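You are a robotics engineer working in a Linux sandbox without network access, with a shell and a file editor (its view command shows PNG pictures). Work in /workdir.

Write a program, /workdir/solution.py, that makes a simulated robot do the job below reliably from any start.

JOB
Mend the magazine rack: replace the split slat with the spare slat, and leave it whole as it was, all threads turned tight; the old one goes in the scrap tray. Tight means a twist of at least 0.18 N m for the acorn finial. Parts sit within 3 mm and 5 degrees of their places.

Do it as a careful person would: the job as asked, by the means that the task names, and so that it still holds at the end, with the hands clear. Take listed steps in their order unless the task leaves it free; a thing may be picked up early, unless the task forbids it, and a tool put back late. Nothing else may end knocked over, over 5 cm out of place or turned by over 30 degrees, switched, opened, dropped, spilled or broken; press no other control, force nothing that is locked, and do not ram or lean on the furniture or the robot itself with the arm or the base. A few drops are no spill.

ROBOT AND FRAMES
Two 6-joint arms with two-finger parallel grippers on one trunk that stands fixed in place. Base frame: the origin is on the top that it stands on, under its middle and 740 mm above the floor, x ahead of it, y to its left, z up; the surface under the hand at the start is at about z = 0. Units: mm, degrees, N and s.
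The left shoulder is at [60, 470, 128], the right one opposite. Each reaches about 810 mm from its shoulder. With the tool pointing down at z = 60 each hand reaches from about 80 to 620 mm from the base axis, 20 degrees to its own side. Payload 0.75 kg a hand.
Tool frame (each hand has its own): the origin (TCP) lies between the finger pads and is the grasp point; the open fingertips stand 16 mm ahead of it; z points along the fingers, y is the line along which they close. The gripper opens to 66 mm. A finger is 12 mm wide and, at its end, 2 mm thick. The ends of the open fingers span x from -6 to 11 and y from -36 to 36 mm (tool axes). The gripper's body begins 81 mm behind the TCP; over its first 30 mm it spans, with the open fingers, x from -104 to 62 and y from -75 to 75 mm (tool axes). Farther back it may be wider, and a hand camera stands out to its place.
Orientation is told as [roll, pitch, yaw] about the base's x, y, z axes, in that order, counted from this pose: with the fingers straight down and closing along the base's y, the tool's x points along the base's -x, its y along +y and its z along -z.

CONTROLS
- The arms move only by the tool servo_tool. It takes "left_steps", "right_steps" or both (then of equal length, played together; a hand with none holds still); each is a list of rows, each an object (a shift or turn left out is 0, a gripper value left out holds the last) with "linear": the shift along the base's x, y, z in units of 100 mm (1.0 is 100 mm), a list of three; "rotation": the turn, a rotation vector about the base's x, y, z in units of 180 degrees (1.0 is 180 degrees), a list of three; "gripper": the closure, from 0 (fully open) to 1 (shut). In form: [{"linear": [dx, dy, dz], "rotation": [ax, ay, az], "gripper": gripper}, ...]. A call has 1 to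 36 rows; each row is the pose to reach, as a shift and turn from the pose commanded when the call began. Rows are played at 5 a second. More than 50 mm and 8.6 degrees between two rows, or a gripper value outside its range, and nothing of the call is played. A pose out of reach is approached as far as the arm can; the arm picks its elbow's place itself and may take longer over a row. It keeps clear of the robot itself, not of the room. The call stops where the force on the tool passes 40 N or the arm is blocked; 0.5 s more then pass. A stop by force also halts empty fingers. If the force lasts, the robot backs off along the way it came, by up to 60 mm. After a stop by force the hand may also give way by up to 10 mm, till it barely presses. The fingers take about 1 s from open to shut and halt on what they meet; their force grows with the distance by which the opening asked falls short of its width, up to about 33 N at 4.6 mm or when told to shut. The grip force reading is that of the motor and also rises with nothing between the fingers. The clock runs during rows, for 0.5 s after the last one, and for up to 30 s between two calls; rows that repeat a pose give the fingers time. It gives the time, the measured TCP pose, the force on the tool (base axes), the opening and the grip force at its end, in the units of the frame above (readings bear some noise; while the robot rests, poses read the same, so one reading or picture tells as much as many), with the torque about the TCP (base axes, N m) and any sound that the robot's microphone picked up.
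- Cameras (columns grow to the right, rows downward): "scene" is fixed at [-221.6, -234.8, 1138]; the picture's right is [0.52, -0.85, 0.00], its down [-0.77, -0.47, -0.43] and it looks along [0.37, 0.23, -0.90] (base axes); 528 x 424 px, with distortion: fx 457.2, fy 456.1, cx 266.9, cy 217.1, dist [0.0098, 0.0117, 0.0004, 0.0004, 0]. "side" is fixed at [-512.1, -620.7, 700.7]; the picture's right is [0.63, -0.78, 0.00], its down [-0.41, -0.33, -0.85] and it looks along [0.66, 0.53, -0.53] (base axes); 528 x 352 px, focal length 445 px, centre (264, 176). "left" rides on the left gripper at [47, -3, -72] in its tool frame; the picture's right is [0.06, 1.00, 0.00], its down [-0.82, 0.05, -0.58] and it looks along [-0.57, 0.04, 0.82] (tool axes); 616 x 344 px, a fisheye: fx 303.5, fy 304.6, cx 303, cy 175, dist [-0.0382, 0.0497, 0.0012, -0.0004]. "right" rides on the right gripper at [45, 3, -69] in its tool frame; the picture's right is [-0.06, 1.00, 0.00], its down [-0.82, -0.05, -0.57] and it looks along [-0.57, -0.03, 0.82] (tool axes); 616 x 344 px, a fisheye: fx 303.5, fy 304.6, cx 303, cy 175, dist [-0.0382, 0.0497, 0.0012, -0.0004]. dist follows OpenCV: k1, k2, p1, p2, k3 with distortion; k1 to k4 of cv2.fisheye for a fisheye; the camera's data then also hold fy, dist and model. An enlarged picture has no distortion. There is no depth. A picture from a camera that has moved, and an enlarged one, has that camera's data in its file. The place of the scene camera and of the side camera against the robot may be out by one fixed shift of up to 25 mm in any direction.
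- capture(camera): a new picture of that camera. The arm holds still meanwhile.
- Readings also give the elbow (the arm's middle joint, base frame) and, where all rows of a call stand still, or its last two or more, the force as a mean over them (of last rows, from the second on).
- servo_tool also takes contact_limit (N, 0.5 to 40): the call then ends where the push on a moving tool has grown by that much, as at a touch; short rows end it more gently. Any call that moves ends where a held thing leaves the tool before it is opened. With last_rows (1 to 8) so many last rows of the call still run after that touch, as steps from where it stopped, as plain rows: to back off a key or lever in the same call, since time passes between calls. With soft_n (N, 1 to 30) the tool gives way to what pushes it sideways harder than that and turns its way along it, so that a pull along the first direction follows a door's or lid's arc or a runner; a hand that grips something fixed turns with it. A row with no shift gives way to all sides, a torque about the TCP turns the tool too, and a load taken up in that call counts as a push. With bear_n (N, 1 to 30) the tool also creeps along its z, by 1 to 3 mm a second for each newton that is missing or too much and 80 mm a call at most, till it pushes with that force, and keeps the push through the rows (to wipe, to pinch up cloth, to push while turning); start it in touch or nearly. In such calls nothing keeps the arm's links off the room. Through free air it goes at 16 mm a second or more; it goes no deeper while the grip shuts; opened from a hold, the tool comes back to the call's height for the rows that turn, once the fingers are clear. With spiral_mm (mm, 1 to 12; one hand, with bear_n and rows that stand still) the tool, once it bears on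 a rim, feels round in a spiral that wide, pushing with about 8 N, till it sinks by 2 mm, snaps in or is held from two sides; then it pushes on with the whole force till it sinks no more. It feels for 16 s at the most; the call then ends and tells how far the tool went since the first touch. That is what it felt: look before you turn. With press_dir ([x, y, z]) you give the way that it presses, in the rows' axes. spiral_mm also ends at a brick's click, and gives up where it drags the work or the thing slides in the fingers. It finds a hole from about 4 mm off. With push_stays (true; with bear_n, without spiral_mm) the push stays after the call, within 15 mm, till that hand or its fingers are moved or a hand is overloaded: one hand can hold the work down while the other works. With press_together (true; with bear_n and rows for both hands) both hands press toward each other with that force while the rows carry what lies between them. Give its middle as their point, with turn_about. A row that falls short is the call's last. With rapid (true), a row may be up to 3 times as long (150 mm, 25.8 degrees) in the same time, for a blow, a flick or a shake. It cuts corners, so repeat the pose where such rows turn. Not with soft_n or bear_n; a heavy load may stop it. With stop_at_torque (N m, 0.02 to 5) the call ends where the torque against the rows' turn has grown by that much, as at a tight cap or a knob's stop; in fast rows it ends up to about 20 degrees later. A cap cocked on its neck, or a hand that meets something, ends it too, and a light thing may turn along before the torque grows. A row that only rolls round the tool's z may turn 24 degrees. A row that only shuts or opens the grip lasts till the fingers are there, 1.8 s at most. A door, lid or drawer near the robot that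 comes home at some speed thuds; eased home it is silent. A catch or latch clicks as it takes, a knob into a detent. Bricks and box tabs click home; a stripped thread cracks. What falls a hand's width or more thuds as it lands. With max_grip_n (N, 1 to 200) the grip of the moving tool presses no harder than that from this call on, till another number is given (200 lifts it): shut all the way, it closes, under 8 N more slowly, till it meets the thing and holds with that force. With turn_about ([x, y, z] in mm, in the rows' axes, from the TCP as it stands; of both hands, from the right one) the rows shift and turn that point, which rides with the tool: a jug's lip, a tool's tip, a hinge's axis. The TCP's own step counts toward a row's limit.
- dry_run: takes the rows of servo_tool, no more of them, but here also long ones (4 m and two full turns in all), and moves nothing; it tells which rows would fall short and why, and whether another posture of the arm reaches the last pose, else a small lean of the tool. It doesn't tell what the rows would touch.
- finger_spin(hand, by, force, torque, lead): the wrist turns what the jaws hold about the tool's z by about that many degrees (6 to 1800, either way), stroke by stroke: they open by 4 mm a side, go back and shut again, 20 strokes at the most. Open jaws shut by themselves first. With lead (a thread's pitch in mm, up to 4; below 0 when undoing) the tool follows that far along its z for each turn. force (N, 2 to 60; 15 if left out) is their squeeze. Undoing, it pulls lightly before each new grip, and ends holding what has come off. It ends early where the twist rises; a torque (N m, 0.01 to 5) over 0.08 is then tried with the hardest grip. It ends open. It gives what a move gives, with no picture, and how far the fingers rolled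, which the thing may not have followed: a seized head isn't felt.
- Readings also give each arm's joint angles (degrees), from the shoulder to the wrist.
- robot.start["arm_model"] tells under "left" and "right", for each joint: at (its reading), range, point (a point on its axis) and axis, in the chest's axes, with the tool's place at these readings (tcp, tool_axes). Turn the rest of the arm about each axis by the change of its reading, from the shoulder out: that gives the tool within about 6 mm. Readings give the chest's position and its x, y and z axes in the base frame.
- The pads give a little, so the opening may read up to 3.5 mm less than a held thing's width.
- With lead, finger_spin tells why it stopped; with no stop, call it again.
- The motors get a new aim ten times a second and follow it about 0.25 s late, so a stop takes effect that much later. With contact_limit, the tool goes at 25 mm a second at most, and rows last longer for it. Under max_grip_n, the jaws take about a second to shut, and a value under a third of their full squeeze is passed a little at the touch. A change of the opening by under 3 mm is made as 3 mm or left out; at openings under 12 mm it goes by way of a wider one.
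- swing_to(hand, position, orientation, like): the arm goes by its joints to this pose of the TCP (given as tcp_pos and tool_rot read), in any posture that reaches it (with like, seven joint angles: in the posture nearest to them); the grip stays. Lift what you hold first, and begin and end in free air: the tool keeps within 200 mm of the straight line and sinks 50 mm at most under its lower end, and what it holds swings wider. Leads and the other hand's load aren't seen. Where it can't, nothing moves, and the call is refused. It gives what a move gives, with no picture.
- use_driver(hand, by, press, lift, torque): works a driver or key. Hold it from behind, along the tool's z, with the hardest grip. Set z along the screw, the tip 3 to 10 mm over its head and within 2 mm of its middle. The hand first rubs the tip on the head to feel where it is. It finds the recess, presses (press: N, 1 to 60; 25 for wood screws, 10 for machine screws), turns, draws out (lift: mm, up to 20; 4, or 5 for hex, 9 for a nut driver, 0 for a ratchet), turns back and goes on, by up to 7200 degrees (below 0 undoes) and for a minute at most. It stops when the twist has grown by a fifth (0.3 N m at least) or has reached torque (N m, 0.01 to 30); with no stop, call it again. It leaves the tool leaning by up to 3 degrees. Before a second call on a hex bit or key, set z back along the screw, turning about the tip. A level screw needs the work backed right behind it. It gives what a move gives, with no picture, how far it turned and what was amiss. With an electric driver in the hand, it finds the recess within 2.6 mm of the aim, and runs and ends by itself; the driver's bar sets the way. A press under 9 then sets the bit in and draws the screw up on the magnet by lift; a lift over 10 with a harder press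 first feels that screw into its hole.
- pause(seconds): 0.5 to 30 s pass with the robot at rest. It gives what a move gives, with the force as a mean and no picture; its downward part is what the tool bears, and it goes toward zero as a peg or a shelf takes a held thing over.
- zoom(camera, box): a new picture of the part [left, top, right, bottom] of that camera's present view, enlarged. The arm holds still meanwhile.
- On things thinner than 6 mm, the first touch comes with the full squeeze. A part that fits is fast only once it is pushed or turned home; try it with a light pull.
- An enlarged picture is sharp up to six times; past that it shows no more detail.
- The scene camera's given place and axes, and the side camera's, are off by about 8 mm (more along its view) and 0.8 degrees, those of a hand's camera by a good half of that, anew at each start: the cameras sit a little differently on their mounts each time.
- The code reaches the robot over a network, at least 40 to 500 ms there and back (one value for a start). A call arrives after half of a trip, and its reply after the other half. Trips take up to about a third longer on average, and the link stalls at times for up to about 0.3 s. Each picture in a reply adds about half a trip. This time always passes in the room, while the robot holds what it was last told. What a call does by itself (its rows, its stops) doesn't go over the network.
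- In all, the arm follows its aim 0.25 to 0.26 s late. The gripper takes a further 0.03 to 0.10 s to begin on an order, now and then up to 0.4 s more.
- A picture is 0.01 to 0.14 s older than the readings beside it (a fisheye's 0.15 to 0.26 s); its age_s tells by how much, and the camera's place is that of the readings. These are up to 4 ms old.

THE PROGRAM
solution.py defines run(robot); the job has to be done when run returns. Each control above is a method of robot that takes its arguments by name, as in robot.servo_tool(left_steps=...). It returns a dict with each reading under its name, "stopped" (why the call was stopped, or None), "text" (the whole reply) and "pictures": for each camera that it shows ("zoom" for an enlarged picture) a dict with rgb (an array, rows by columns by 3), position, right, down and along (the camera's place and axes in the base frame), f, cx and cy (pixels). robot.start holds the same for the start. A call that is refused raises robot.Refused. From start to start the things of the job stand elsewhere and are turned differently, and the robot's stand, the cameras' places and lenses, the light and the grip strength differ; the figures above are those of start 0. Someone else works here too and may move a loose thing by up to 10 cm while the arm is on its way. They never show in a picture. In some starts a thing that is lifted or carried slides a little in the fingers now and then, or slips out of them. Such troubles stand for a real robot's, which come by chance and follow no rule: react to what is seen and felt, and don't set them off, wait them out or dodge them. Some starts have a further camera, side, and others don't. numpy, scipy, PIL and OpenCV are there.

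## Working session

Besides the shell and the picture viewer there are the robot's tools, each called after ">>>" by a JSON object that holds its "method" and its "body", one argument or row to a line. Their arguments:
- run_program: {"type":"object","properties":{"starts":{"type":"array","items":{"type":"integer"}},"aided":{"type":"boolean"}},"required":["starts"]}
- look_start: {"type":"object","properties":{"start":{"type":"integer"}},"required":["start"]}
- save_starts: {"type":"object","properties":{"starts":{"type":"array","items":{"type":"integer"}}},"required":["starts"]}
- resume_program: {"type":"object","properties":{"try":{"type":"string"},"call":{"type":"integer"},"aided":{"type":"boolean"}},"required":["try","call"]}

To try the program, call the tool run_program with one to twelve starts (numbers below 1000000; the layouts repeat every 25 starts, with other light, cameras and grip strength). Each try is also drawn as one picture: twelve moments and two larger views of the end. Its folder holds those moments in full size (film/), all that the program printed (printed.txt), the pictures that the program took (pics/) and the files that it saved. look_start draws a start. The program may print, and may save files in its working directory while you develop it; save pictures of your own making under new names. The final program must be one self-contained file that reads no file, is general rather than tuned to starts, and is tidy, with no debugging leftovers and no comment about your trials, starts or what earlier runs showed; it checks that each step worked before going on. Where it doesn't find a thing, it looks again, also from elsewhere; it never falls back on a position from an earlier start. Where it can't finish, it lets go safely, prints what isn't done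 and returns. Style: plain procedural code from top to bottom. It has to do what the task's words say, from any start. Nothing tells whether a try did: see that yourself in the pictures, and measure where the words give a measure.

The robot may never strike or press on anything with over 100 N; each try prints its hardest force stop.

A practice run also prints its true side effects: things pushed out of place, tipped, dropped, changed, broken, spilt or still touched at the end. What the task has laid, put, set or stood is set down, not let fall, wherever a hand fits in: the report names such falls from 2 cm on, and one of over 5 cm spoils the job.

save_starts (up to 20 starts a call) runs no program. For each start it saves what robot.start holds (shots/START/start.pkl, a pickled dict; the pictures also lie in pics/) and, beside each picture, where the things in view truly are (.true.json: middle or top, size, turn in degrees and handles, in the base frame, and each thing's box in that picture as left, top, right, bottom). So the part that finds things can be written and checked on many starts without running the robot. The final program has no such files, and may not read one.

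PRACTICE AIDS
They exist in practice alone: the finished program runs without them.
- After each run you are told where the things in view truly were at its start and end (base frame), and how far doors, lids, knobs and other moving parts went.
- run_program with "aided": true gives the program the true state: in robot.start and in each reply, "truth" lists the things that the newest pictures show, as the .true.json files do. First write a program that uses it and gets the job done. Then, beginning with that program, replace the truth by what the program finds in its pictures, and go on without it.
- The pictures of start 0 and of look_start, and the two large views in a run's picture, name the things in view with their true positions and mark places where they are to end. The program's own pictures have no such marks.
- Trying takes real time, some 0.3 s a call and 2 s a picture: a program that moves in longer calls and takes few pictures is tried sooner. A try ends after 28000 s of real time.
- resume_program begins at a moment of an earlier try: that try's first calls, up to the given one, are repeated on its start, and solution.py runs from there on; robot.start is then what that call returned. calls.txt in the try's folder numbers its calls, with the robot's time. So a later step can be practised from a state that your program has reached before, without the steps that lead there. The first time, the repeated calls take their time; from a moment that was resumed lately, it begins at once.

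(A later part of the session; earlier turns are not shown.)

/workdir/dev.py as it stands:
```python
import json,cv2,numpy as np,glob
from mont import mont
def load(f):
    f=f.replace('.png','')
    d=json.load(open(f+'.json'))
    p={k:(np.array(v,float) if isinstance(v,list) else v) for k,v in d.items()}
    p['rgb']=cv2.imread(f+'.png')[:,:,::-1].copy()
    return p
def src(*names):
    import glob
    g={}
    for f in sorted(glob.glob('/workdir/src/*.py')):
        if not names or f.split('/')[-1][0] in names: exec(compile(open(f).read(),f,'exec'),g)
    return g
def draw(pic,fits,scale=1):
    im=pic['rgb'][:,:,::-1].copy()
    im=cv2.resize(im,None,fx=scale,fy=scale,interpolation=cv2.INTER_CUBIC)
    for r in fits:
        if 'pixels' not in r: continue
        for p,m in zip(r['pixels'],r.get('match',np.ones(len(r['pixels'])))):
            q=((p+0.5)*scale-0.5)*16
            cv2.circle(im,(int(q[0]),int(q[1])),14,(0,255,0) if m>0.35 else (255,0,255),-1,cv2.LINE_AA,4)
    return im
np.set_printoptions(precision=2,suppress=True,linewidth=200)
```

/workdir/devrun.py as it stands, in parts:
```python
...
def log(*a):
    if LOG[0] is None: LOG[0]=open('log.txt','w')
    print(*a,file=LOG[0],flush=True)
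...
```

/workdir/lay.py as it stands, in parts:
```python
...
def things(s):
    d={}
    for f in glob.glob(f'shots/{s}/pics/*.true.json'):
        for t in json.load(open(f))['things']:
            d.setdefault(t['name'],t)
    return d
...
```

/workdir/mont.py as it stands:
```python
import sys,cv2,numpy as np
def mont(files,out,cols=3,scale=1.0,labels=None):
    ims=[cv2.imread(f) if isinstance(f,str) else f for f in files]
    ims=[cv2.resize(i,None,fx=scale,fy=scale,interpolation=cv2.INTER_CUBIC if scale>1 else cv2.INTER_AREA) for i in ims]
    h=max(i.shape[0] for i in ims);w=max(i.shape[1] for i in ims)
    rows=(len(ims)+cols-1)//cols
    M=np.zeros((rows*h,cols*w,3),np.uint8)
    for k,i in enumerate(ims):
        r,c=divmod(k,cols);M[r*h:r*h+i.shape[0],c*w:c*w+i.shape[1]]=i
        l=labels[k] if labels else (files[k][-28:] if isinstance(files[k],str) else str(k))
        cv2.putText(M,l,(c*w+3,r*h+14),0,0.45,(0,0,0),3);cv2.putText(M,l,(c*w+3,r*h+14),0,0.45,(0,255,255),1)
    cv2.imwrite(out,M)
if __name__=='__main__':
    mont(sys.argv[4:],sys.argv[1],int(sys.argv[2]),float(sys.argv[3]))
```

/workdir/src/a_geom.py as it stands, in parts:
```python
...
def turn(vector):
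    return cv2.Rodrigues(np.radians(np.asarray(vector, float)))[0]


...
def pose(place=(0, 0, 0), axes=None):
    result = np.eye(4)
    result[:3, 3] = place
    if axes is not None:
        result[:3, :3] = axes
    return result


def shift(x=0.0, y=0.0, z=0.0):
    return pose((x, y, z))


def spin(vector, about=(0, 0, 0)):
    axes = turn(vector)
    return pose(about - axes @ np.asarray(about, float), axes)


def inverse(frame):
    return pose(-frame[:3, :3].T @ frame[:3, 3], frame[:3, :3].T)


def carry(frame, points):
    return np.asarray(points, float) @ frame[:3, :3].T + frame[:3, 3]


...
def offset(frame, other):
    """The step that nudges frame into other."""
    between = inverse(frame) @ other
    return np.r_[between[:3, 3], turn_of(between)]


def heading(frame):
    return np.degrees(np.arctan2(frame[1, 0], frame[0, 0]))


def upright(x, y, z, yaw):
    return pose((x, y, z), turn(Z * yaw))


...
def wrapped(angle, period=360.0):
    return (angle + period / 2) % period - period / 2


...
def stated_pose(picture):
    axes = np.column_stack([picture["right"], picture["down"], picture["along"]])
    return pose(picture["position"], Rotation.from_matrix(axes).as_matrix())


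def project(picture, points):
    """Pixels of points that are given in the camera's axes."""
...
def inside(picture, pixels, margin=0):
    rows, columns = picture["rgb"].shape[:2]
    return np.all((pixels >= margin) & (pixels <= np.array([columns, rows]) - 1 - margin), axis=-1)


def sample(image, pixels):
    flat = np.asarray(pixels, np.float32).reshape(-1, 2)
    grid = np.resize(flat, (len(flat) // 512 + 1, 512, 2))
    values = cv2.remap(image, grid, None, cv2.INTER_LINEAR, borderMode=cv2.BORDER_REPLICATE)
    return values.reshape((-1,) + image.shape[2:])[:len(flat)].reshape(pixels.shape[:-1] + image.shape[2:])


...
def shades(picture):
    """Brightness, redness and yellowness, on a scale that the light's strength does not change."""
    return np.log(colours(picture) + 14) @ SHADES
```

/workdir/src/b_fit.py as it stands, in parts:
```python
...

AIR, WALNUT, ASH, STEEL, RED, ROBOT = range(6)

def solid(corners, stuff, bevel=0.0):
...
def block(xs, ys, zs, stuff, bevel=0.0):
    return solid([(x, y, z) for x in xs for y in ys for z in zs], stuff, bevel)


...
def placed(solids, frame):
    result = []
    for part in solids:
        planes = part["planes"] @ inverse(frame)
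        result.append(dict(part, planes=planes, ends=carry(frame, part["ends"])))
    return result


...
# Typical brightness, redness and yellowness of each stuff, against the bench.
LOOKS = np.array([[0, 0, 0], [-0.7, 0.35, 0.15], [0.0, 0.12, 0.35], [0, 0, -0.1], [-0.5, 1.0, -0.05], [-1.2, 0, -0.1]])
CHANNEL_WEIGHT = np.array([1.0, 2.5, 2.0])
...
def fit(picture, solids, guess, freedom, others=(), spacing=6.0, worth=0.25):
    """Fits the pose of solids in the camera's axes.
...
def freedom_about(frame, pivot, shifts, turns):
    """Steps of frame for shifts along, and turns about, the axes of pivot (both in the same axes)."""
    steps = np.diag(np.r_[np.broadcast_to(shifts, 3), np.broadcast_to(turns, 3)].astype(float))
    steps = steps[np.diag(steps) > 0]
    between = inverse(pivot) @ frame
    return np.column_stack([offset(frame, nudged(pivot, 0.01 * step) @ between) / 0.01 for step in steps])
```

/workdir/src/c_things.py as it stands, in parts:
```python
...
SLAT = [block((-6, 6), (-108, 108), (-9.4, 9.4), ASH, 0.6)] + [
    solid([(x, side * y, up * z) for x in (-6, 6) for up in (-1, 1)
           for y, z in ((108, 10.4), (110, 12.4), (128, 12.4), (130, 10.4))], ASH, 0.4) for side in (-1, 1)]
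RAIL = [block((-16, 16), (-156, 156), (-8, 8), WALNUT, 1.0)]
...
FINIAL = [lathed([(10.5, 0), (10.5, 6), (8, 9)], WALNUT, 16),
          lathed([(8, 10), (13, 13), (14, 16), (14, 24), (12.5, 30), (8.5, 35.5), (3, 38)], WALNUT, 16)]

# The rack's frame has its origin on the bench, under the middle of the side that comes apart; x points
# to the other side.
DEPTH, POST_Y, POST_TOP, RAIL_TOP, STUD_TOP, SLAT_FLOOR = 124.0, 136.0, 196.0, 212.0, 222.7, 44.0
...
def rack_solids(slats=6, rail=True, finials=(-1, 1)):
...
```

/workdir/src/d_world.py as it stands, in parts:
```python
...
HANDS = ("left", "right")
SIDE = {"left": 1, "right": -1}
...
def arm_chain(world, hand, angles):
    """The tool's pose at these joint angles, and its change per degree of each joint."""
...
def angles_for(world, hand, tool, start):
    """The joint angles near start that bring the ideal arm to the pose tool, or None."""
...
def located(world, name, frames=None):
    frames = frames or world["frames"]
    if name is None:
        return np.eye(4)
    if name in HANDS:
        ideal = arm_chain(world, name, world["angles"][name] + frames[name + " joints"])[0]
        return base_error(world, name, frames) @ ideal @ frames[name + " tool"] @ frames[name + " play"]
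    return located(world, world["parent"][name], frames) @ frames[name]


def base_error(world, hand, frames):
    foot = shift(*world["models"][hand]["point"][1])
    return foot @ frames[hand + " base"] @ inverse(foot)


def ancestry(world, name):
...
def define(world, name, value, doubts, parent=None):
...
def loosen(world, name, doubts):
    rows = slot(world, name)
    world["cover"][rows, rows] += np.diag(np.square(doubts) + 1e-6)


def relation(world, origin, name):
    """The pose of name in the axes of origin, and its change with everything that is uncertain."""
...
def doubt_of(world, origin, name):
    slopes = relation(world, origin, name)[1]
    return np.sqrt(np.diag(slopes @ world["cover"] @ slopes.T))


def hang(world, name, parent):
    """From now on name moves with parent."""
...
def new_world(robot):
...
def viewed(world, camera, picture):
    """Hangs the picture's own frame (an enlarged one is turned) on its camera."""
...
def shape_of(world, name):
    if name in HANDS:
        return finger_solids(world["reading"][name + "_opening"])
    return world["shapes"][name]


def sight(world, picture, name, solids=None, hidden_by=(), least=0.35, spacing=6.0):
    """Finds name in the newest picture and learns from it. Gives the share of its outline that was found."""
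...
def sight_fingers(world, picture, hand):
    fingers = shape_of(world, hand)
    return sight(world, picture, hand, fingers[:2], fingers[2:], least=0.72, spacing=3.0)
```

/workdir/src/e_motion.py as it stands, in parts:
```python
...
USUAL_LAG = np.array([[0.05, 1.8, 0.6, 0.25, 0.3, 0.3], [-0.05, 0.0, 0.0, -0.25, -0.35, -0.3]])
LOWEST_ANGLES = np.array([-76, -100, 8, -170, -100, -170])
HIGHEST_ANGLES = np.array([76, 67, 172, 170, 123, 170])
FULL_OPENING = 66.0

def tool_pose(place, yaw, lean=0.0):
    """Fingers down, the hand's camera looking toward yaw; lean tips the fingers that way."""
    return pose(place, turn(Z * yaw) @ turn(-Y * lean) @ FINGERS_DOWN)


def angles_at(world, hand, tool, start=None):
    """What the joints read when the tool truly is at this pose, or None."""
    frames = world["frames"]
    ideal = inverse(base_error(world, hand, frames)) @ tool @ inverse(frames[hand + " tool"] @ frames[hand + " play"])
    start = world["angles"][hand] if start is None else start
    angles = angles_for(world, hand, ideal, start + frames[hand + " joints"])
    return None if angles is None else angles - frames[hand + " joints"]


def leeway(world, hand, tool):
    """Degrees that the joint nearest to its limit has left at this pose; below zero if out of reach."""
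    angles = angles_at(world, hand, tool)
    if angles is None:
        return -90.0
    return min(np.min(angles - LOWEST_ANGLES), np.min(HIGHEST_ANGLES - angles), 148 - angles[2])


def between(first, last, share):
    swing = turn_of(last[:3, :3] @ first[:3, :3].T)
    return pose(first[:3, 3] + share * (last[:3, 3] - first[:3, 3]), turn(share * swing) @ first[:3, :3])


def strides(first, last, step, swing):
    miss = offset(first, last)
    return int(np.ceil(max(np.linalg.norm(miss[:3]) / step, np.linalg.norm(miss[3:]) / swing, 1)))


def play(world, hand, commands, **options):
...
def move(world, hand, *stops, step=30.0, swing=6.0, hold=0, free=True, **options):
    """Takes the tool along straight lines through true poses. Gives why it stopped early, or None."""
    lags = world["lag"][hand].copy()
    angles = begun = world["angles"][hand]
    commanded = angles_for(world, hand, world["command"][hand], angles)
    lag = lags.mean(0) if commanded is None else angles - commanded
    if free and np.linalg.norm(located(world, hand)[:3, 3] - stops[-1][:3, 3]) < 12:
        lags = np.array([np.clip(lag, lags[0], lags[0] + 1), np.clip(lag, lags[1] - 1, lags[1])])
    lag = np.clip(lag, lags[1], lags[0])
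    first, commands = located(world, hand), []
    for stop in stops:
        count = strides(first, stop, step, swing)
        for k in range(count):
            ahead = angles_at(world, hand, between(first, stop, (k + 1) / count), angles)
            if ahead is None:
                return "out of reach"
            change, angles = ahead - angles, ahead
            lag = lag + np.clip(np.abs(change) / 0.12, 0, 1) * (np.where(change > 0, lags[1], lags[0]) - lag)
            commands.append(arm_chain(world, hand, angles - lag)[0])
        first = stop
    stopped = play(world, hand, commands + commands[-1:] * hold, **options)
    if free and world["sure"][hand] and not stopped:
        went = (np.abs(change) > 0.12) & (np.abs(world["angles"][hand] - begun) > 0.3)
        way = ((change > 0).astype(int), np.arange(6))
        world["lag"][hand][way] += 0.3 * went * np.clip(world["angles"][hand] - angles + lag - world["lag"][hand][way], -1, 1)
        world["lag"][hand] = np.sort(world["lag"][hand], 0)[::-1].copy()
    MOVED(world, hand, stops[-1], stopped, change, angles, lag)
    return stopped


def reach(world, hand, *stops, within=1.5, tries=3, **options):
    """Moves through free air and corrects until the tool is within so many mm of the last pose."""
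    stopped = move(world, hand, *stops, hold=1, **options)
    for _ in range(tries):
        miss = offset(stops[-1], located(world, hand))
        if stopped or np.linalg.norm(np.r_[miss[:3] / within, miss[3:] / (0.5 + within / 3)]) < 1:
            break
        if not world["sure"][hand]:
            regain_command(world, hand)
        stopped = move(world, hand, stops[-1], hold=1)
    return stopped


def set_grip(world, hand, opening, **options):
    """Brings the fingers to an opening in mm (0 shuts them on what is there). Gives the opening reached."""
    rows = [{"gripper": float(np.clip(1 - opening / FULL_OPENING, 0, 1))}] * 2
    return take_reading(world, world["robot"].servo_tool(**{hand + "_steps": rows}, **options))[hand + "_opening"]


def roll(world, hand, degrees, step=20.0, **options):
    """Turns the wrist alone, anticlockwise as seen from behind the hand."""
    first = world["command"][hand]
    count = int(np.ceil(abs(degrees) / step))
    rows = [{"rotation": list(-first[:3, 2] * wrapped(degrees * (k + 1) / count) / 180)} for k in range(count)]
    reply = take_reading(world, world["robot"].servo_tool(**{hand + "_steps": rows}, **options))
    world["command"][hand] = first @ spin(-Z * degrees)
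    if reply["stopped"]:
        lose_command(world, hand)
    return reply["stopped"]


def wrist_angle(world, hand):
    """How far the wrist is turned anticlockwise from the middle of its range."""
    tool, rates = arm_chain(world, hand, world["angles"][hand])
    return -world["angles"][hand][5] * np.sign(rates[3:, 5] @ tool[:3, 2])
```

```bash
cd /workdir && cp -r src src_v1 && python3 - <<'E'
import re
s=open('src/e_motion.py').read()
a=s.index('def angles_at'); b=s.index('def between')
s=s[:a]+'''def angles_at(world, hand, tool, start=None):
    """What the joints read when the tool truly is at this pose, or None."""
    frames = world["frames"]
    ideal = inverse(base_error(world, hand, frames)) @ tool @ inverse(frames[hand + " tool"] @ frames[hand + " play"])
    if start is None:
        waist, _, twist = wrist_places(world, hand, ideal)
        start = np.array([-SIDE[hand] * waist, 0, 90, 0, 90, SIDE[hand] * twist])
    angles = angles_for(world, hand, ideal, start + frames[hand + " joints"])
    return None if angles is None else angles - frames[hand + " joints"]


def wrist_places(world, hand, tools):
    """Bearing and distance of the wrist from the shoulder, and the hand's turn against the arm."""
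    shoulder = np.add(world["chest"], world["models"][hand]["point"][1])
    wrist = tools[..., :3, 3] - HAND_LENGTH * tools[..., :3, 2] - shoulder
    bearing = np.degrees(np.arctan2(wrist[..., 1], wrist[..., 0]))
    yaw = np.degrees(np.arctan2(-tools[..., 0, 1], tools[..., 1, 1]))
    return bearing, np.linalg.norm(wrist, axis=-1), wrapped(yaw - bearing)


def leeway(world, hand, tools):
    """About how far the poses lie within the arm's reach, in mm."""
    bearing, distance, twist = wrist_places(world, hand, tools)
    return np.min([np.radians(75 - np.abs(bearing)) * distance, 592 - distance, distance - 170, 4 * (160 - np.abs(twist))], 0)


'''+s[b:]
s=s.replace('FULL_OPENING = 66.0','FULL_OPENING, HAND_LENGTH = 66.0, 200.0')
s=s.replace('LOWEST_ANGLES = np.array([-76, -100, 8, -170, -100, -170])','LOWEST_ANGLES = np.array([-76.5, -100, 16, -170, -100, -172])')
s=s.replace('HIGHEST_ANGLES = np.array([76, 67, 172, 170, 123, 170])','HIGHEST_ANGLES = np.array([76.5, 68, 175, 170, 124, 172])')
s=s.replace('''            if ahead is None:
                return "out of reach"
''','''            if ahead is None or np.any(((ahead < LOWEST_ANGLES) & (ahead < begun - 1)) | ((ahead > HIGHEST_ANGLES) & (ahead > begun + 1))):
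                return "out of reach"
''')
s=s.replace('''        stopped = move(world, hand, stops[-1], hold=1)
    return stopped
''','''        stopped = move(world, hand, stops[-1], hold=1)
    if stopped:
        raise RuntimeError(f"the {hand} arm could not move on: {stopped}")


def raised(frame, height):
    return shift(z=height) @ frame


def at_height(frame, z):
    return raised(frame, z - frame[2, 3])


def travel(world, hand, goal, height=CARRY_HEIGHT, **options):
    """Up to a safe height, across the way that the joints turn, and down to the goal."""
    first = located(world, hand)
    ends = [at_height(end, max(end[2, 3], height)) for end in (first, goal)]
    begin, end = angles_at(world, hand, ends[0], world["angles"][hand]), angles_at(world, hand, ends[1])
    if begin is None or end is None:
        raise RuntimeError(f"the {hand} arm does not reach that far")
    shares = np.linspace(0, 1, int(np.abs(end - begin).max() / 15) + 2)
    stops = [at_height(tool_at(world, hand, begin + share * (end - begin)), np.interp(share, (0, 1), [end[2, 3] for end in ends]))
             for share in shares]
    reach(world, hand, *stops, goal, **options)
''')
s=s.replace('FULL_OPENING, HAND_LENGTH = 66.0, 200.0','FULL_OPENING, HAND_LENGTH, CARRY_HEIGHT = 66.0, 200.0, 305.0')
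open('src/e_motion.py','w').write(s)
s=open('src/d_world.py').read()
s=s.replace('''    if name in HANDS:
        ideal = arm_chain(world, name, world["angles"][name] + frames[name + " joints"])[0]
        return base_error(world, name, frames) @ ideal @ frames[name + " tool"] @ frames[name + " play"]
    return located(world, world["parent"][name], frames) @ frames[name]
''','''    if name in HANDS:
        return tool_at(world, name, world["angles"][name], frames)
    return located(world, world["parent"][name], frames) @ frames[name]


def tool_at(world, hand, angles, frames=None):
    """Where the tool truly is when the joints read these angles."""
    frames = frames or world["frames"]
    ideal = arm_chain(world, hand, angles + frames[hand + " joints"])[0]
    return base_error(world, hand, frames) @ ideal @ frames[hand + " tool"] @ frames[hand + " play"]
''')
s=s.replace('least=0.72','least=0.62')
open('src/d_world.py','w').write(s)
E
cat > t17.py <<'E'
import pickle
from dev import *
globals().update(src())
class R: start=pickle.load(open('shots/0/start.pkl','rb'))
w=new_world(R)
for h in HANDS:
  for p,yaw,lean in (((195,0,200),-90*SIDE[h],15),((130,260*SIDE[h],25),180,15),((400,300*SIDE[h],25),-90*SIDE[h],15),((195,100*SIDE[h],237),0,0),((60,330*SIDE[h],25),180,15),((60,330*SIDE[h],305),180,15),((250,470*SIDE[h],25),90*SIDE[h],15)):
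    T=tool_pose(p,yaw,lean); print(h,p,yaw,np.array(wrist_places(w,h,T)),'%.0f'%leeway(w,h,T),angles_at(w,h,T))
E
python3 t17.py
```

```text
left (195, 0, 200) -90 [-72.11 513.29 -17.89] 26 [ 72.12  15.96  75.4    4.72  74.43 -18.64]
left (130, 260, 25) 180 [ -59.89  258.96 -120.11] 68 [  59.93   -5.08  140.65   16.2    53.18 -130.87]
left (400, 300, 25) -90 [-19.18 371.1  -70.82] 201 [ 19.2   13.25 115.68  19.24  47.7  -83.45]
left (195, 100, 237) 0 [-69.95 500.61  69.95] 44 [69.95  6.76 79.85  0.04 93.42 69.9 ]
left (60, 330, 25) 180 [ -69.71  174.39 -110.29] 4 [  69.77  -23.72  157.81   17.76   52.55 -121.96]
left (60, 330, 305) 180 [ -69.71  399.14 -110.29] 37 [  69.77  -37.44  108.87   15.26  113.1  -104.82]
left (250, 470, 25) 90 [-15.24 216.59 105.24] 47 [ 15.21 -13.38 149.37 -19.08  49.63 118.29]
right (195, 0, 200) 90 [ 72.11 513.29  17.89] 26 [ 72.11  15.96  75.39   4.72  74.44 -18.64]
right (130, -260, 25) 180 [ 59.89 258.96 120.11] 68 [  59.95   -5.12  140.64   16.19   53.21 -130.83]
right (400, -300, 25) 90 [ 19.18 371.1   70.82] 201 [ 19.2   13.23 115.67  19.23  47.73 -83.43]
right (195, -100, 237) 0 [ 69.95 500.61 -69.95] 44 [69.94  6.74 79.86  0.04 93.42 69.89]
right (60, -330, 25) 180 [ 69.71 174.39 110.29] 4 [  69.8   -23.78  157.79   17.75   52.61 -121.89]
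right (60, -330, 305) 180 [ 69.71 399.14 110.29] 37 [  69.81  -37.44  108.85   15.26  113.1  -104.78]
right (250, -470, 25) -90 [  15.24  216.59 -105.24] 47 [ 15.2  -13.45 149.39 -19.07  49.67 118.27]
```

```bash
cd /workdir && python3 - <<'E'
s=open('src/b_fit.py').read()
s=s.replace("AIR, WALNUT, ASH, STEEL, RED, ROBOT = range(6)","AIR, WALNUT, ASH, STEEL, RED, PAPER, ROBOT = range(7)")
s=s.replace("LOOKS = np.array([[0, 0, 0], [-0.7, 0.35, 0.15], [0.0, 0.12, 0.35], [0, 0, -0.1], [-0.5, 1.0, -0.05], [-1.2, 0, -0.1]])",
"LOOKS = np.array([[0, 0, 0], [-0.7, 0.35, 0.15], [0.0, 0.12, 0.35], [0, 0, -0.1], [-0.5, 1.0, -0.05], [0.4, -0.03, -0.08],\n                  [-1.2, 0, -0.1]])")
open('src/b_fit.py','w').write(s)
s=open('src/c_things.py').read()
s=s.replace('''
# The rack's frame has''','''TRAY_FLOOR = 4.0
TRAY = [block((-60, 60), (-155, 155), (0, TRAY_FLOOR), RED)] + [
    block(xs, ys, (TRAY_FLOOR, 35), RED) for side in (-1, 1)
    for xs, ys in (((side * 57, side * 60), (-155, 155)), ((-57, 57), (side * 152, side * 155)))]
# The leaflet leans back on a stand; its frame has its origin under the middle of its lower edge.
LEAFLET = placed([block((0, 2), (-210, 210), (0, 297), PAPER)], spin(Y * 27))

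# The rack's frame has''')
open('src/c_things.py','w').write(s)
E
cat > t18.py <<'E'
import pickle,sys
from dev import *
from lay import things
globals().update(src('a','b','c'))
ims=[]
def trues(s):
    d=things(s%25);c=d['split slat']['centre']
    o={'rack':upright(c[0],c[1],0,0),'tray':upright(c[0]+52,c[1]+310,0,90)}
    t=d['leaflet'];o['leaflet']=upright(*t['centre'][:2],0,t['yaw']+90)@shift(-96.5)
    t=d['spare slat'];o['spare slat']=upright(*t['centre'][:2],12.4,t['yaw']+90)
    return o
if __name__=='__main__':
  for s in map(int,sys.argv[1:]):
    st=pickle.load(open(f'shots/{s}/start.pkl','rb'));T=trues(s)
    p=st['pictures']['scene'];C=stated_pose(p)
    S=placed(rack_solids(),T['rack'])+placed(TRAY,T['tray'])+placed(SLAT,T['spare slat'])
    g=inverse(C); r=fit(p,S,g,freedom_about(g,np.eye(4),(12,12,18),0.8),spacing=4)
    B=r['pose'];g=B@T['leaflet']
    q=fit(p,LEAFLET,g,np.diag([20,3,4,0.3,4,0.5]),spacing=4)
    print(s,'%.2f %.2f'%(r['share'],q['share']),offset(g,q['pose']))
    ims.append(draw(p,[r,q],1.5))
  cv2.imwrite('v/t18.png',np.hstack(ims[:3]))
E
python3 t18.py 8 21 11 9 16 24 5 1 17
```

```text
8 0.42 0.76 [4.49 0.95 7.45 0.19 2.96 0.11]
21 0.52 0.53 [ 1.6  -0.41  1.75 -0.02  5.12 -0.01]
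11 0.56 0.29 [ 4.78 -2.13 -0.43  0.03 -0.01 -0.06]
9 0.56 0.60 [ 3.07 -0.58  1.74  0.    7.47  0.02]
16 0.57 0.56 [-0.31 -0.23  4.46 -0.07  4.93 -0.07]
24 0.52 0.80 [ 0.4  -0.87  3.24 -0.1   4.06  0.02]
5 0.62 0.62 [ 1.17 -1.77  1.99 -0.04  5.88  0.08]
1 0.58 0.78 [-2.   -0.46  5.4  -0.07  4.65  0.03]
17 0.62 0.80 [ 1.07 -1.16  1.66 -0.02  5.46  0.42]
```

View /workdir/v/t18.png

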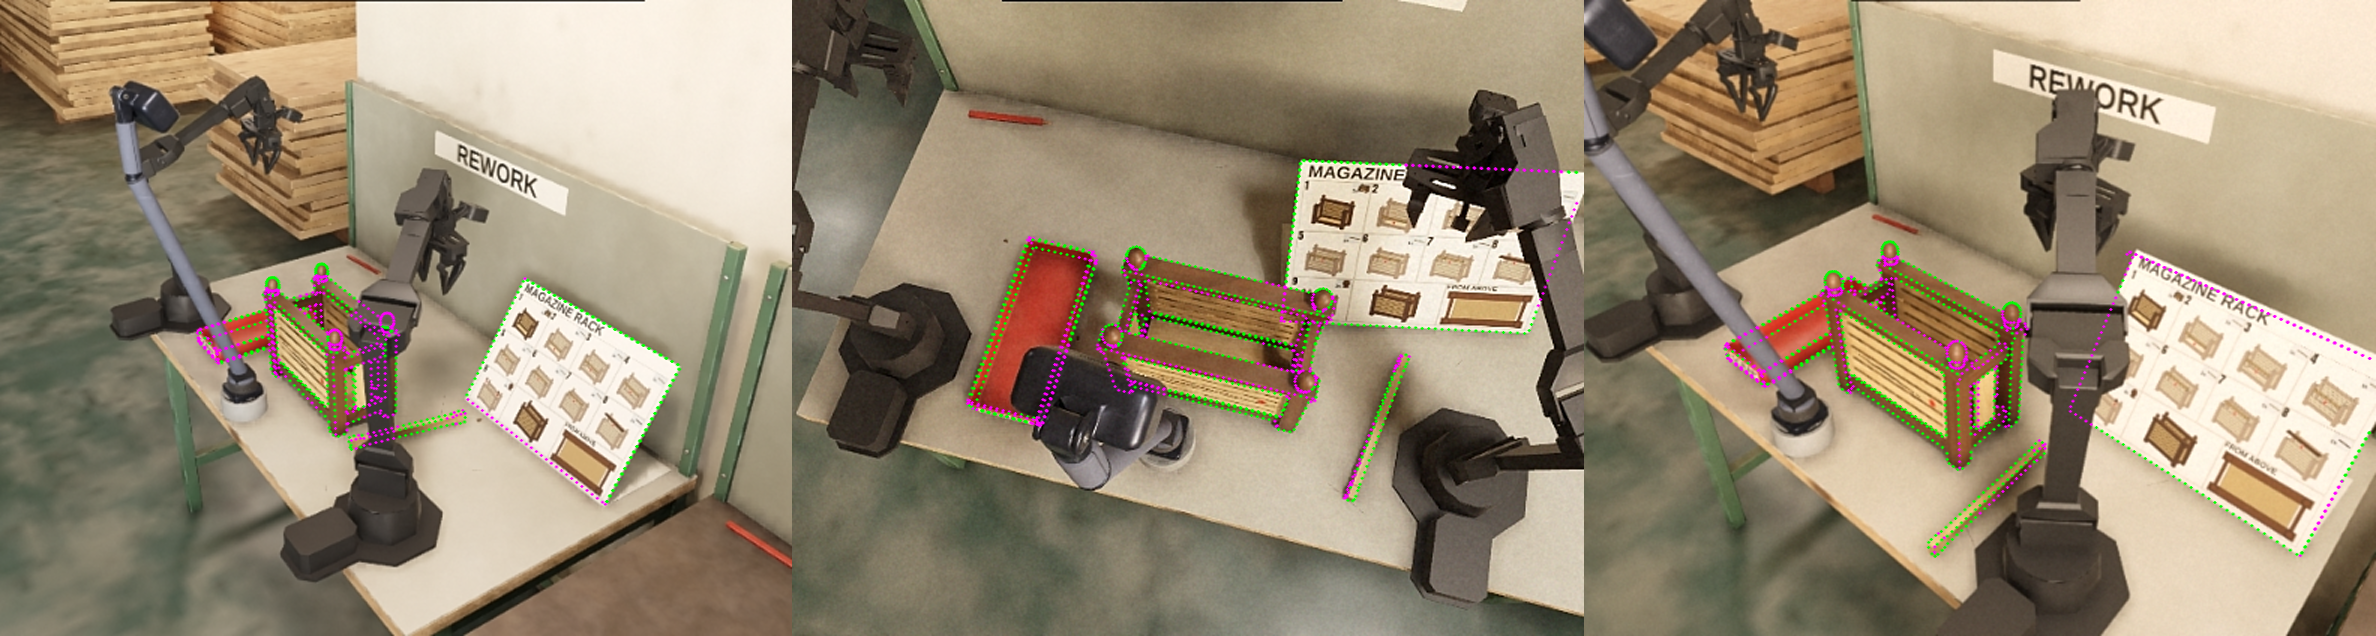

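```bash
cd /workdir && cat > t19.py <<'E'
import pickle,sys
from dev import *
from t18 import trues
globals().update(src('a','b','c'))
D=[]
for s in (8,21,11,9,16,24,5,1,17,2,3):
    st=pickle.load(open(f'shots/{s}/start.pkl','rb'));T=trues(s)
    for c in('scene','side'):
      if c not in st['pictures']: continue
      p=st['pictures'][c];C=stated_pose(p)
      S=placed(rack_solids(),T['rack'])+placed(TRAY,T['tray'])+placed(SLAT,T['spare slat'])
      g=inverse(C); r=fit(p,S,g,freedom_about(g,np.eye(4),(12,12,18),0.8),spacing=4)
      D.append((p,r['pose'],T))
for lean in (29,30,31,32,33):
  out=[]
  for L in (297,301,305,309):
    sh=[]
    for p,B,T in D:
      S=placed(rack_solids(),T['rack'])+placed([block((0,1.5),(-210,210),(0,L),PAPER)],T['leaflet']@shift(2,0,3)@spin(Y*lean))
      sh.append(fit(p,S,B,freedom_about(B,np.eye(4),(3,3,3),0.3),spacing=6)['count'])
    out.append(np.mean(sh))
  print(lean,np.array(out))
E
python3 t19.py
```

```text
29 [203.3  222.9  229.42 213.78]
30 [211.5  227.95 225.46 206.67]
31 [217.02 225.81 215.29 202.01]
32 [216.92 218.25 208.35 197.81]
33 [212.81 209.94 203.03 194.18]
```

```bash
cd /workdir && sed -i 's/^LEAFLET = .*/LEAFLET = placed([block((0, 1.5), (-210, 210), (0, 303), PAPER)], shift(2, 0, 3) @ spin(Y * 30))/' src/c_things.py && cat > t20.py <<'E'
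import pickle,sys
from dev import *
from t18 import trues
globals().update(src('a','b','c'))
A={}
for s in range(0,40,2):
    st=pickle.load(open(f'shots/{s}/start.pkl','rb'));T=trues(s)
    for c in('scene','side'):
      if c not in st['pictures']: continue
      p=st['pictures'][c];C=stated_pose(p)
      S=placed(rack_solids(),T['rack'])+placed(TRAY,T['tray'])+placed(SLAT,T['spare slat'])+placed(LEAFLET,T['leaflet'])
      g=inverse(C); B=fit(p,S,g,freedom_about(g,np.eye(4),(12,12,18),0.8),spacing=4)['pose']
      sh=cv2.GaussianBlur(shades(p),(0,0),0.7)
      G=np.array([(x,y,0) for x in range(0,500,10) for y in range(-450,450,10)])
      px=project(p,carry(B,G)); v=sample(sh,px[inside(p,px)]); ref=np.median(v[v[:,0]>np.median(v[:,0])],0)
      L=np.linspace(-1,1,30)[:,None]
      for n,P in (('spare',carry(T['spare slat'],L*Y*120+Z*4)),('beside',carry(T['spare slat'],np.vstack([L*Y*120+X*25,L*Y*120-X*25]))),('rail',carry(T['rack'],L*Y*150+[124,0,206])),('post',carry(T['rack'],L*Z*80+[0,-136,100])),('panel',carry(T['rack'],L*Y*100+[0,0,150])),('tray',carry(T['tray'],L*Y*140+Z*20)),('paper',carry(T['leaflet']@shift(2,0,3)@spin(Y*30),L*Y*200+Z*6)),('before',carry(T['leaflet'],L*Y*200-X*12)),('bench',G)):
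        px=project(p,carry(B,P)); px=px[inside(p,px)]
        if len(px)>5: A.setdefault(n,[]).append(np.median(sample(sh,px),0)-ref)
for n,v in A.items(): print(n,*np.percentile(v,[5,25,50,75,95],axis=0).T)
E
python3 t20.py
```

```text
spare [-0.47 -0.34 -0.13 -0.    0.14] [0.06 0.08 0.1  0.13 0.17] [0.13 0.18 0.19 0.22 0.25]
beside [-0.43 -0.31 -0.2  -0.07  0.03] [-0.    0.01  0.02  0.03  0.08] [-0.02  0.    0.02  0.04  0.13]
rail [-0.58 -0.53 -0.49 -0.48 -0.44] [0.22 0.24 0.26 0.27 0.29] [0.15 0.18 0.21 0.22 0.24]
post [-1.03 -0.63 -0.52 -0.36 -0.29] [0.13 0.21 0.27 0.31 0.35] [0.11 0.18 0.24 0.29 0.36]
panel [-0.4  -0.24  0.05  0.11  0.17] [0.03 0.05 0.07 0.18 0.22] [0.12 0.16 0.2  0.22 0.25]
tray [-0.57 -0.55 -0.51 -0.46 -0.41] [0.42 0.65 0.71 0.81 0.84] [0.07 0.09 0.1  0.11 0.13]
paper [-0.36  0.2   0.26  0.3   0.34] [-0.07 -0.05 -0.04 -0.03  0.19] [-0.1  -0.09 -0.08 -0.07  0.12]
before [-0.42 -0.04  0.06  0.08  0.12] [-0.02 -0.02 -0.01 -0.    0.21] [-0.03 -0.02 -0.02 -0.01  0.13]
bench [-0.42 -0.33 -0.24 -0.11 -0.09] [0.01 0.02 0.02 0.03 0.05] [0.01 0.01 0.02 0.02 0.04]
```

```bash
cd /workdir && python3 - <<'E'
s=open('src/c_things.py').read()
s+='''

# For each kind of thing: one convex solid that holds it, the height of its origin when it stands on the
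# bench, and its stuff with the flat patches (frame, half width, half length) by which it is spotted.
BULK = {"slat": block((-6, 6), (-130, 130), (-12.4, 12.4), ASH), "rail": RAIL[0],
        "finial": block((-14, 14), (-14, 14), (0, 38), WALNUT), "tray": block((-60, 60), (-155, 155), (0, 35), RED),
        "rack": block((-16, DEPTH + 16), (-156, 156), (0, 250), WALNUT),
        "leaflet": solid([(x, y, z) for y in (-210, 210) for x, z in ((0, 0), (193, 0), (150, 266), (160, 266))], PAPER)}
STANDS_AT = {"slat": 12.4, "rail": 8.0, "finial": 0.0, "tray": 0.0, "rack": 0.0, "leaflet": 0.0}
PATCHES = {"slat": (ASH, [(shift(z=3), 2, 124)]), "rail": (WALNUT, [(shift(z=4), 11, 150)]),
           "finial": (WALNUT, [(shift(z=20), 7, 7)]), "tray": (RED, [(shift(z=20), 52, 147)]),
           "rack": (WALNUT, [(shift(x, 0, 206), 11, 150) for x in (0, DEPTH)]),
           "leaflet": (PAPER, [(shift(78, 0, 134) @ spin(-Y * 60), 144, 203)])}
SHAPES = {"slat": SLAT, "rail": RAIL, "finial": FINIAL, "tray": TRAY, "rack": rack_solids(), "leaflet": LEAFLET}


def kind(name):
    return name.split()[-1]


def edge_points(solids, spacing=20.0):
    return np.vstack([np.linspace(first, last, int(np.linalg.norm(last - first) / spacing) + 2)
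                      for part in solids for first, last in part["ends"]])
'''
open('src/c_things.py','w').write(s)
E
cat > src/f_find.py <<'E'


# ---------------------------------------------------------------- finding things

BENCH = np.array([[-40.0, -560.0], [600.0, 560.0]])
# For each stuff, the least and the most brightness, redness and yellowness against the lit bench.
COLOUR_RANGES = {WALNUT: [(-2.0, 0.14, 0.08), (-0.15, 0.48, 0.8)], ASH: [(-0.75, -0.02, 0.11), (0.6, 0.24, 0.8)],
                 RED: [(-2.0, 0.45, -0.3), (0.6, 2.0, 0.4)], PAPER: [(0.08, -0.2, -0.3), (1.0, 0.05, -0.03)]}
CELL = 4.0


def bench_grid(low, high, spacing):
    xs, ys = (np.arange(first, last, spacing) for first, last in zip(low, high))
    return np.stack([*np.meshgrid(xs, ys, indexing="ij"), np.zeros((len(xs), len(ys)))], -1)


def look_up(world, picture, image, points):
    """What image (one value a pixel of the newest picture) holds at these points; not a number outside it."""
    points = carry(inverse(located(world, "picture")), points)
    pixels = project(picture, points)
    return np.where(inside(picture, pixels) & (points[..., 2] > 0), sample(image, pixels), np.nan)


def against_bench(world, picture):
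    smooth = cv2.GaussianBlur(shades(picture), (0, 0), 0.7)
    points = bench_grid((0, -450), (500, 450), 10).reshape(-1, 3)
    bench = np.column_stack([look_up(world, picture, smooth[..., k].copy(), points) for k in range(3)])
    bench = bench[np.isfinite(bench[:, 0])]
    bench = bench if len(bench) > 100 else smooth.reshape(-1, 3)
    return smooth - np.median(bench[bench[:, 0] >= np.median(bench[:, 0])], 0)


def likeness(world, picture, name):
    """How much each pixel looks like the stuff of name. The other things that are known count for nothing."""
    low, high = np.array(COLOUR_RANGES[PATCHES[kind(name)][0]])
    relative = against_bench(world, picture)
    image = np.clip(np.minimum(relative - low, high - relative) / (0.25, 0.1, 0.1) + 0.5, 0, 1).prod(-1).astype(np.float32)
    for other in world["shapes"]:
        points = carry(relation(world, "picture", other)[0], edge_points([BULK[kind(other)]]))
        if other != name and np.sum(points[:, 2] > 10) > 2:
            cv2.fillConvexPoly(image, cv2.convexHull(project(picture, points[points[:, 2] > 10]).astype(np.int32)), 0)
    return image


def probes(name):
    """Points just inside the patches of name and around them, with weights that measure the contrast."""
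    points, weights = [], []
    for frame, width, length in PATCHES[kind(name)][1]:
        for gap, weight in ((0, 1.0), (22, -0.8)):
            corners = np.array([(1, 1, 0), (1, -1, 0), (-1, -1, 0), (-1, 1, 0)]) * [width + gap, length + gap, 0]
            ring = np.vstack([np.linspace(first, last, int(np.linalg.norm(last - first) / 25) + 2, endpoint=False)
                              for first, last in zip(corners, np.roll(corners, 1, 0))])
            points.append(carry(frame, ring) + Z * STANDS_AT[kind(name)])
            weights.append(np.full(len(ring), weight / len(ring)))
    return np.vstack(points), np.concatenate(weights) / (len(weights) / 2)


def likely_places(world, picture, name, yaws):
    """The places on the bench where name stands out most in the newest picture, best first."""
    image, (points, weights) = likeness(world, picture, name), probes(name)
    border = int(np.linalg.norm(points[:, :2], axis=1).max() / CELL) + 2
    grid = bench_grid(BENCH[0] - border * CELL, BENCH[1] + border * CELL, CELL)
    heights = np.round(points[:, 2] / 4) * 4
    layers = {z: np.nan_to_num(look_up(world, picture, image, grid + Z * z)) for z in set(heights)}
    rows, columns = np.array(grid.shape[:2]) - 2 * border
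    scores = np.zeros((len(yaws), rows, columns), np.float32)
    for score, yaw in zip(scores, yaws):
        cells = np.round(points @ turn(Z * yaw).T / CELL).astype(int) + border
        for (row, column, _), z, weight in zip(cells, heights, weights):
            score += np.float32(weight) * layers[z][row:row + rows, column:column + columns]
    best, places = scores.max(0), []
    while best.max() > 0.2 and len(places) < 4:
        row, column = np.unravel_index(best.argmax(), best.shape)
        x, y, _ = grid[border + row, border + column]
        places.append((upright(x, y, STANDS_AT[kind(name)], yaws[scores[:, row, column].argmax()]), best.max()))
        cv2.circle(best, (int(column), int(row)), 10, 0, -1)
    return places


def spot(world, picture, name, least=0.4):
    """Searches the whole newest picture for name, which stands somewhere on the bench."""
    yaws = {"finial": [0], "rack": range(-45, 46, 3), "leaflet": range(-60, 61, 2)}.get(kind(name), range(-90, 90, 2))
    before = world["frames"].get(name)
    for place, score in likely_places(world, picture, name, yaws):
        log('   place', name, place[:2,3], heading(place), score)
        define(world, name, place, ON_BENCH * (8, 8, 0, 0, 0, 0 if kind(name) == "finial" else 3))
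        hang_loosely(world, name)
        if sight(world, picture, name, shape_of(world, name) if before is not None else SHAPES[kind(name)], least=least, spacing=4.0):
            world["shapes"].setdefault(name, SHAPES[kind(name)])
            return True
    if before is not None:
        define(world, name, before, ON_BENCH * 5)
    return False


def hang_loosely(world, name):
    """A place that was read off the newest picture is as wrong as that picture's own pose."""
    hang(world, name, "picture")
    doubts = np.minimum(doubt_of(world, "picture", name), 30)
    hang(world, name, None)
    loosen(world, name, ON_BENCH * doubts * (1, 1, 0, 0, 0, 0))
E
cat > t21.py <<'E'
import pickle,sys,time,os
os.makedirs('/tmp/o',exist_ok=True)
import devrun; from devrun import G; from t18 import trues
globals().update({k:v for k,v in G.items() if not k.startswith('__')})
for s in map(int,sys.argv[1:]):
    class R: start=pickle.load(open(f'/workdir/shots/{s}/start.pkl','rb'))
    os.chdir('/workdir');T=trues(s);os.chdir('/tmp/o');log('START',s)
    w=new_world(R);t0=time.time();out=[]
    for n in ('rack','tray','leaflet','spare slat'):
        ok=0
        for c in ('scene','side'):
            if c not in R.start['pictures']: continue
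            p=viewed(w,c,R.start['pictures'][c])
            if ok: sight(w,p,n)
            else: ok=spot(w,p,n) and c
        out.append((n,ok))
    txt=''
    for n,ok in out:
        if not ok: txt+=' | %s ---'%n;continue
        a=located(w,n);b=T[n]
        if n!='rack': a=T['rack']@inverse(located(w,'rack'))@a
        txt+=' | %s %s %s %.1f'%(n[:4],ok[:2],(a[:2,3]-b[:2,3]).round(0),wrapped(heading(a)-heading(b),180))
    print(s,'side' in R.start['pictures'],txt,'%.0fs'%(time.time()-t0),flush=True)
E
(python3 t21.py $(seq 0 2 39) > /tmp/a.txt 2>&1 & python3 t21.py $(seq 1 2 39) > /tmp/b.txt 2>&1; wait); cat /tmp/a.txt /tmp/b.txt | sort -n
```

```text
                                   ~~~~~~~~^^^^^^^^^^^^^
                                   ~~~~~~~~^^^^^^^^^^^^^
             ~~~~^^^^^^^
             ~~~~^^^^^^^
           ~~~~~~~~~~~~~~~^^^^^^
           ~~~~~~~~~~~~~~~^^^^^^
    else: ok=spot(w,p,n) and c
    else: ok=spot(w,p,n) and c
    if sight(world, picture, name, shape_of(world, name) if before is not None else SHAPES[kind(name)], least=least, spacing=4.0):
    if sight(world, picture, name, shape_of(world, name) if before is not None else SHAPES[kind(name)], least=least, spacing=4.0):
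    return world["shapes"][name]
    return world["shapes"][name]
  File "/workdir/src/d_world.py", line 213, in shape_of
  File "/workdir/src/d_world.py", line 213, in shape_of
  File "/workdir/src/f_find.py", line 88, in spot
  File "/workdir/src/f_find.py", line 88, in spot
  File "/workdir/t21.py", line 15, in <module>
  File "/workdir/t21.py", line 15, in <module>
KeyError: 'spare slat'
KeyError: 'tray'
Traceback (most recent call last):
Traceback (most recent call last):
1 True  | rack sc [ 1. -5.] -0.2 | tray sc [-1.  2.] 0.0 | leaf sc [-3. -1.] 0.2 | spar sc [-2. -0.] 0.4 2s
3 True  | rack sc [ 0. 19.] 0.2 | tray sc [1. 2.] 0.1 | leaf sc [-2.  2.] -0.2 | spar sc [ 0. -0.] 0.4 1s
5 True  | rack sc [ 6. 10.] -0.4 | tray sc [1. 1.] -0.0 | leaf sc [-2.  0.] 0.1 | spar sc [-0.  1.] 0.2 1s
7 True  | rack sc [-6.  7.] 0.0 | tray sc [1. 1.] 0.0 | leaf sc [-2.  0.] -0.3 | spar sc [-1. -0.] 0.6 1s
9 True  | rack sc [-4.  9.] -0.2 | tray sc [2. 1.] -0.0 | leaf sc [-3.  2.] -0.3 | spar sc [-1.  3.] -0.3 1s
11 True  | rack sc [-12.  11.] 0.1 | tray sc [14.  1.] -0.7 | leaf sc [-3. -2.] -0.1 | spar sc [-1. -1.] -0.4 1s
```

```bash
cd /workdir && python3 - <<'E'
s=open('src/f_find.py').read()
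a=s.index('def spot')
s=s[:a]+'''def spot(world, picture, name, least=0.4):
    """Searches the whole newest picture for name, which stands somewhere on the bench."""
    yaws = {"finial": [0], "rack": range(-45, 46, 3), "leaflet": range(-60, 61, 2)}.get(kind(name), range(-90, 90, 2))
    shape = world["shapes"].pop(name, SHAPES[kind(name)])
    for place, score in likely_places(world, picture, name, yaws):
        log('   place', name, place[:2,3], heading(place), score)
        stand(world, name, place, 25 if kind(name) == "rack" else 12, 2.5)
        if sight(world, picture, name, shape, least=least, spacing=4.0):
            world["shapes"][name] = shape
            return True
    return False


def stand(world, name, place, slip, twist):
    """Notes that name stands on the bench, about at this place."""
    place = upright(*place[:2, 3], STANDS_AT[kind(name)], heading(place))
    define(world, name, place, (slip, slip, 0.2, 0.1, 0.1, 0 if kind(name) == "finial" else twist))
'''
open('src/f_find.py','w').write(s)
E
(python3 t21.py $(seq 0 2 39) > /tmp/a.txt 2>&1 & python3 t21.py $(seq 1 2 39) > /tmp/b.txt 2>&1; wait); cat /tmp/a.txt /tmp/b.txt | sort -n
```

```text
0 True  | rack sc [11.  8.] -0.3 | tray si [19.  2.] -0.3 | leaf sc [-1.  1.] 0.0 | spar sc [ 0. -1.] -0.3 3s
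1 True  | rack sc [ 2. -5.] -0.2 | tray sc [-1.  2.] -0.0 | leaf sc [-3. -1.] 0.2 | spar sc [-2. -0.] 0.4 2s
2 True  | rack sc [-12.  15.] -0.1 | tray sc [-1.  2.] 0.2 | leaf sc [-1.  1.] 0.0 | spare slat --- 3s
3 True  | rack sc [ 0. 19.] 0.2 | tray sc [1. 2.] 0.1 | leaf sc [-2.  1.] -0.2 | spar sc [ 0. -0.] 0.4 2s
4 True  | rack sc [-5. -8.] -0.1 | tray sc [6. 1.] 0.1 | leaf sc [-2.  2.] -0.5 | spare slat --- 3s
5 True  | rack sc [8. 9.] -0.4 | tray sc [1. 1.] -0.0 | leaf sc [-2.  0.] 0.1 | spar sc [-0.  2.] 0.1 2s
6 True  | rack sc [-15.  -3.] -0.3 | tray sc [6. 1.] 0.2 | leaf sc [-2.  1.] -0.2 | spar sc [ 0. -0.] -0.2 2s
7 True  | rack sc [-6.  6.] 0.0 | tray sc [2. 0.] 0.0 | leaf sc [-2.  0.] -0.3 | spar sc [-1. -0.] 0.6 2s
8 True  | rack si [-22.  23.] -0.0 | tray si [17.  1.] 0.4 | leaf sc [-2.  7.] 0.9 | spar sc [-4.  3.] 0.7 4s
9 True  | rack sc [-3.  9.] -0.2 | tray sc [3. 1.] -0.1 | leaf sc [-3.  2.] -0.3 | spar sc [-1.  2.] -0.2 2s
10 True  | rack sc [-15.   4.] -0.2 | tray sc [2. 0.] 0.3 | leaf sc [-3.  0.] -0.2 | spar sc [-1. -1.] -0.6 2s
11 True  | rack sc [-14.  14.] 0.2 | tray sc [14.  2.] -0.5 | leaf sc [-3. -2.] -0.1 | spar sc [-1. -1.] -0.4 2s
12 True  | rack sc [-9. 18.] 0.2 | tray sc [-0.  2.] -0.0 | leaf sc [-3.  1.] -0.6 | spare slat --- 2s
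13 True  | rack sc [-5. 16.] -0.6 | tray sc [3. 2.] 0.3 | leaf sc [-2. -0.] 0.1 | spar si [-0. -0.] 0.5 2s
14 True  | rack sc [-6.  3.] -0.1 | tray sc [ 5. -1.] -0.5 | leaf sc [-3.  0.] 0.1 | spar sc [-2. -1.] 0.1 2s
15 True  | rack sc [ 9. 11.] -0.5 | tray sc [1. 1.] 0.1 | leaf sc [-1.  0.] -0.0 | spar sc [ 1. -0.] 0.4 2s
16 True  | rack sc [-0. 15.] 0.3 | tray sc [0. 1.] 0.1 | leaf sc [-2.  1.] 0.2 | spar si [-0. -0.] -0.3 2s
17 True  | rack sc [ 4. -9.] 0.0 | tray sc [1. 2.] 0.3 | leaf sc [-1.  0.] 0.4 | spar sc [-0.  0.] 0.2 2s
18 True  | rack sc [ -1. -11.] -0.0 | tray sc [1. 1.] 0.1 | leaf sc [-3.  1.] -0.4 | spar sc [ 1. -0.] 0.2 2s
19 True  | rack sc [11. 12.] -0.0 | tray sc [3. 1.] -0.1 | leaf sc [-1.  1.] -0.0 | spare slat --- 2s
20 True  | rack sc [-0. 13.] 0.2 | tray sc [66.  2.] -0.5 | leaf sc [-1. -1.] -0.2 | spar sc [-0.  0.] 0.0 2s
21 True  | rack sc [-2. 10.] 0.0 | tray sc [2. 2.] -0.0 | leaf sc [-2. -0.] -0.1 | spar sc [-1. -1.] 0.1 2s
22 True  | rack sc [  2. -14.] 0.3 | tray sc [2. 2.] 0.2 | leaf sc [-1.  0.] -0.2 | spar sc [ 0. -1.] 0.1 2s
23 True  | rack sc [ 6. -1.] 0.1 | tray sc [2. 1.] 0.2 | leaf sc [-2.  0.] -0.1 | spar si [0. 1.] 0.1 2s
24 True  | rack sc [17.  5.] 0.0 | tray sc [1. 0.] 0.2 | leaf sc [-2. -1.] 0.1 | spare slat --- 3s
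25 True  | rack sc [-4. 18.] 0.3 | tray sc [0. 1.] 0.2 | leaf sc [-1.  2.] -0.2 | spar si [0. 0.] -0.2 3s
26 True  | rack sc [-4. 12.] 0.1 | tray sc [-1.  2.] 0.1 | leaf sc [-3. -0.] 0.2 | spar sc [-2.  0.] 0.5 2s
27 True  | rack sc [-7. -6.] -0.2 | tray sc [2. 3.] 0.1 | leaf sc [-2.  1.] -0.0 | spar sc [-0. -0.] -0.1 2s
28 True  | rack sc [-23.   7.] -0.1 | tray sc [ 9. -0.] -0.1 | leaf sc [-2.  1.] -0.1 | spar si [1. 0.] 0.7 2s
29 True  | rack sc [-10.  -7.] -0.2 | tray sc [1. 2.] 0.1 | leaf sc [-2.  2.] -0.1 | spar si [1. 1.] 0.4 3s
30 True  | rack sc [-4. -6.] -0.1 | tray sc [1. 1.] -0.1 | leaf sc [-2. -1.] 0.0 | spar sc [-1.  1.] -0.1 2s
31 True  | rack sc [-10.   3.] -0.2 | tray sc [ 1. -0.] -0.0 | leaf sc [-1. -1.] -0.1 | spar sc [ 0. -1.] 0.0 2s
32 True  | rack sc [ 6. 30.] 0.2 | tray sc [15.  4.] -0.2 | leaf sc [-2. -2.] -0.6 | spare slat --- 3s
33 True  | rack sc [ -8. -10.] -0.2 | tray sc [1. 3.] 0.2 | leaf sc [-4.  1.] -0.6 | spar sc [-1.  0.] 0.2 2s
34 True  | rack sc [-9. -3.] 0.4 | tray sc [-0.  1.] -0.1 | leaf sc [-3.  1.] -0.3 | spar sc [-1.  4.] -0.6 2s
35 True  | rack sc [-3.  5.] -0.0 | tray sc [2. 1.] -0.0 | leaf sc [-2.  0.] -0.2 | spare slat --- 2s
36 True  | rack sc [-6.  0.] -0.3 | tray sc [1. 3.] 0.3 | leaf si [-0.  1.] 0.0 | spar sc [367.  34.] 1.2 2s
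37 True  | rack sc [ -0. -22.] -0.2 | tray sc [-0.  1.] -0.0 | leaf sc [-2.  1.] -0.6 | spar sc [-1. -0.] 0.1 2s
38 True  | rack sc [13. 14.] 0.4 | tray sc [16. -3.] -0.3 | leaf sc [-1. -2.] 0.7 | spar sc [-3. -1.] 1.2 1s
39 True  | rack sc [-3. 26.] -0.4 | tray sc [5. 2.] 0.2 | leaf sc [-1.  2.] -0.2 | spar sc [1. 0.] -0.0 2s
```

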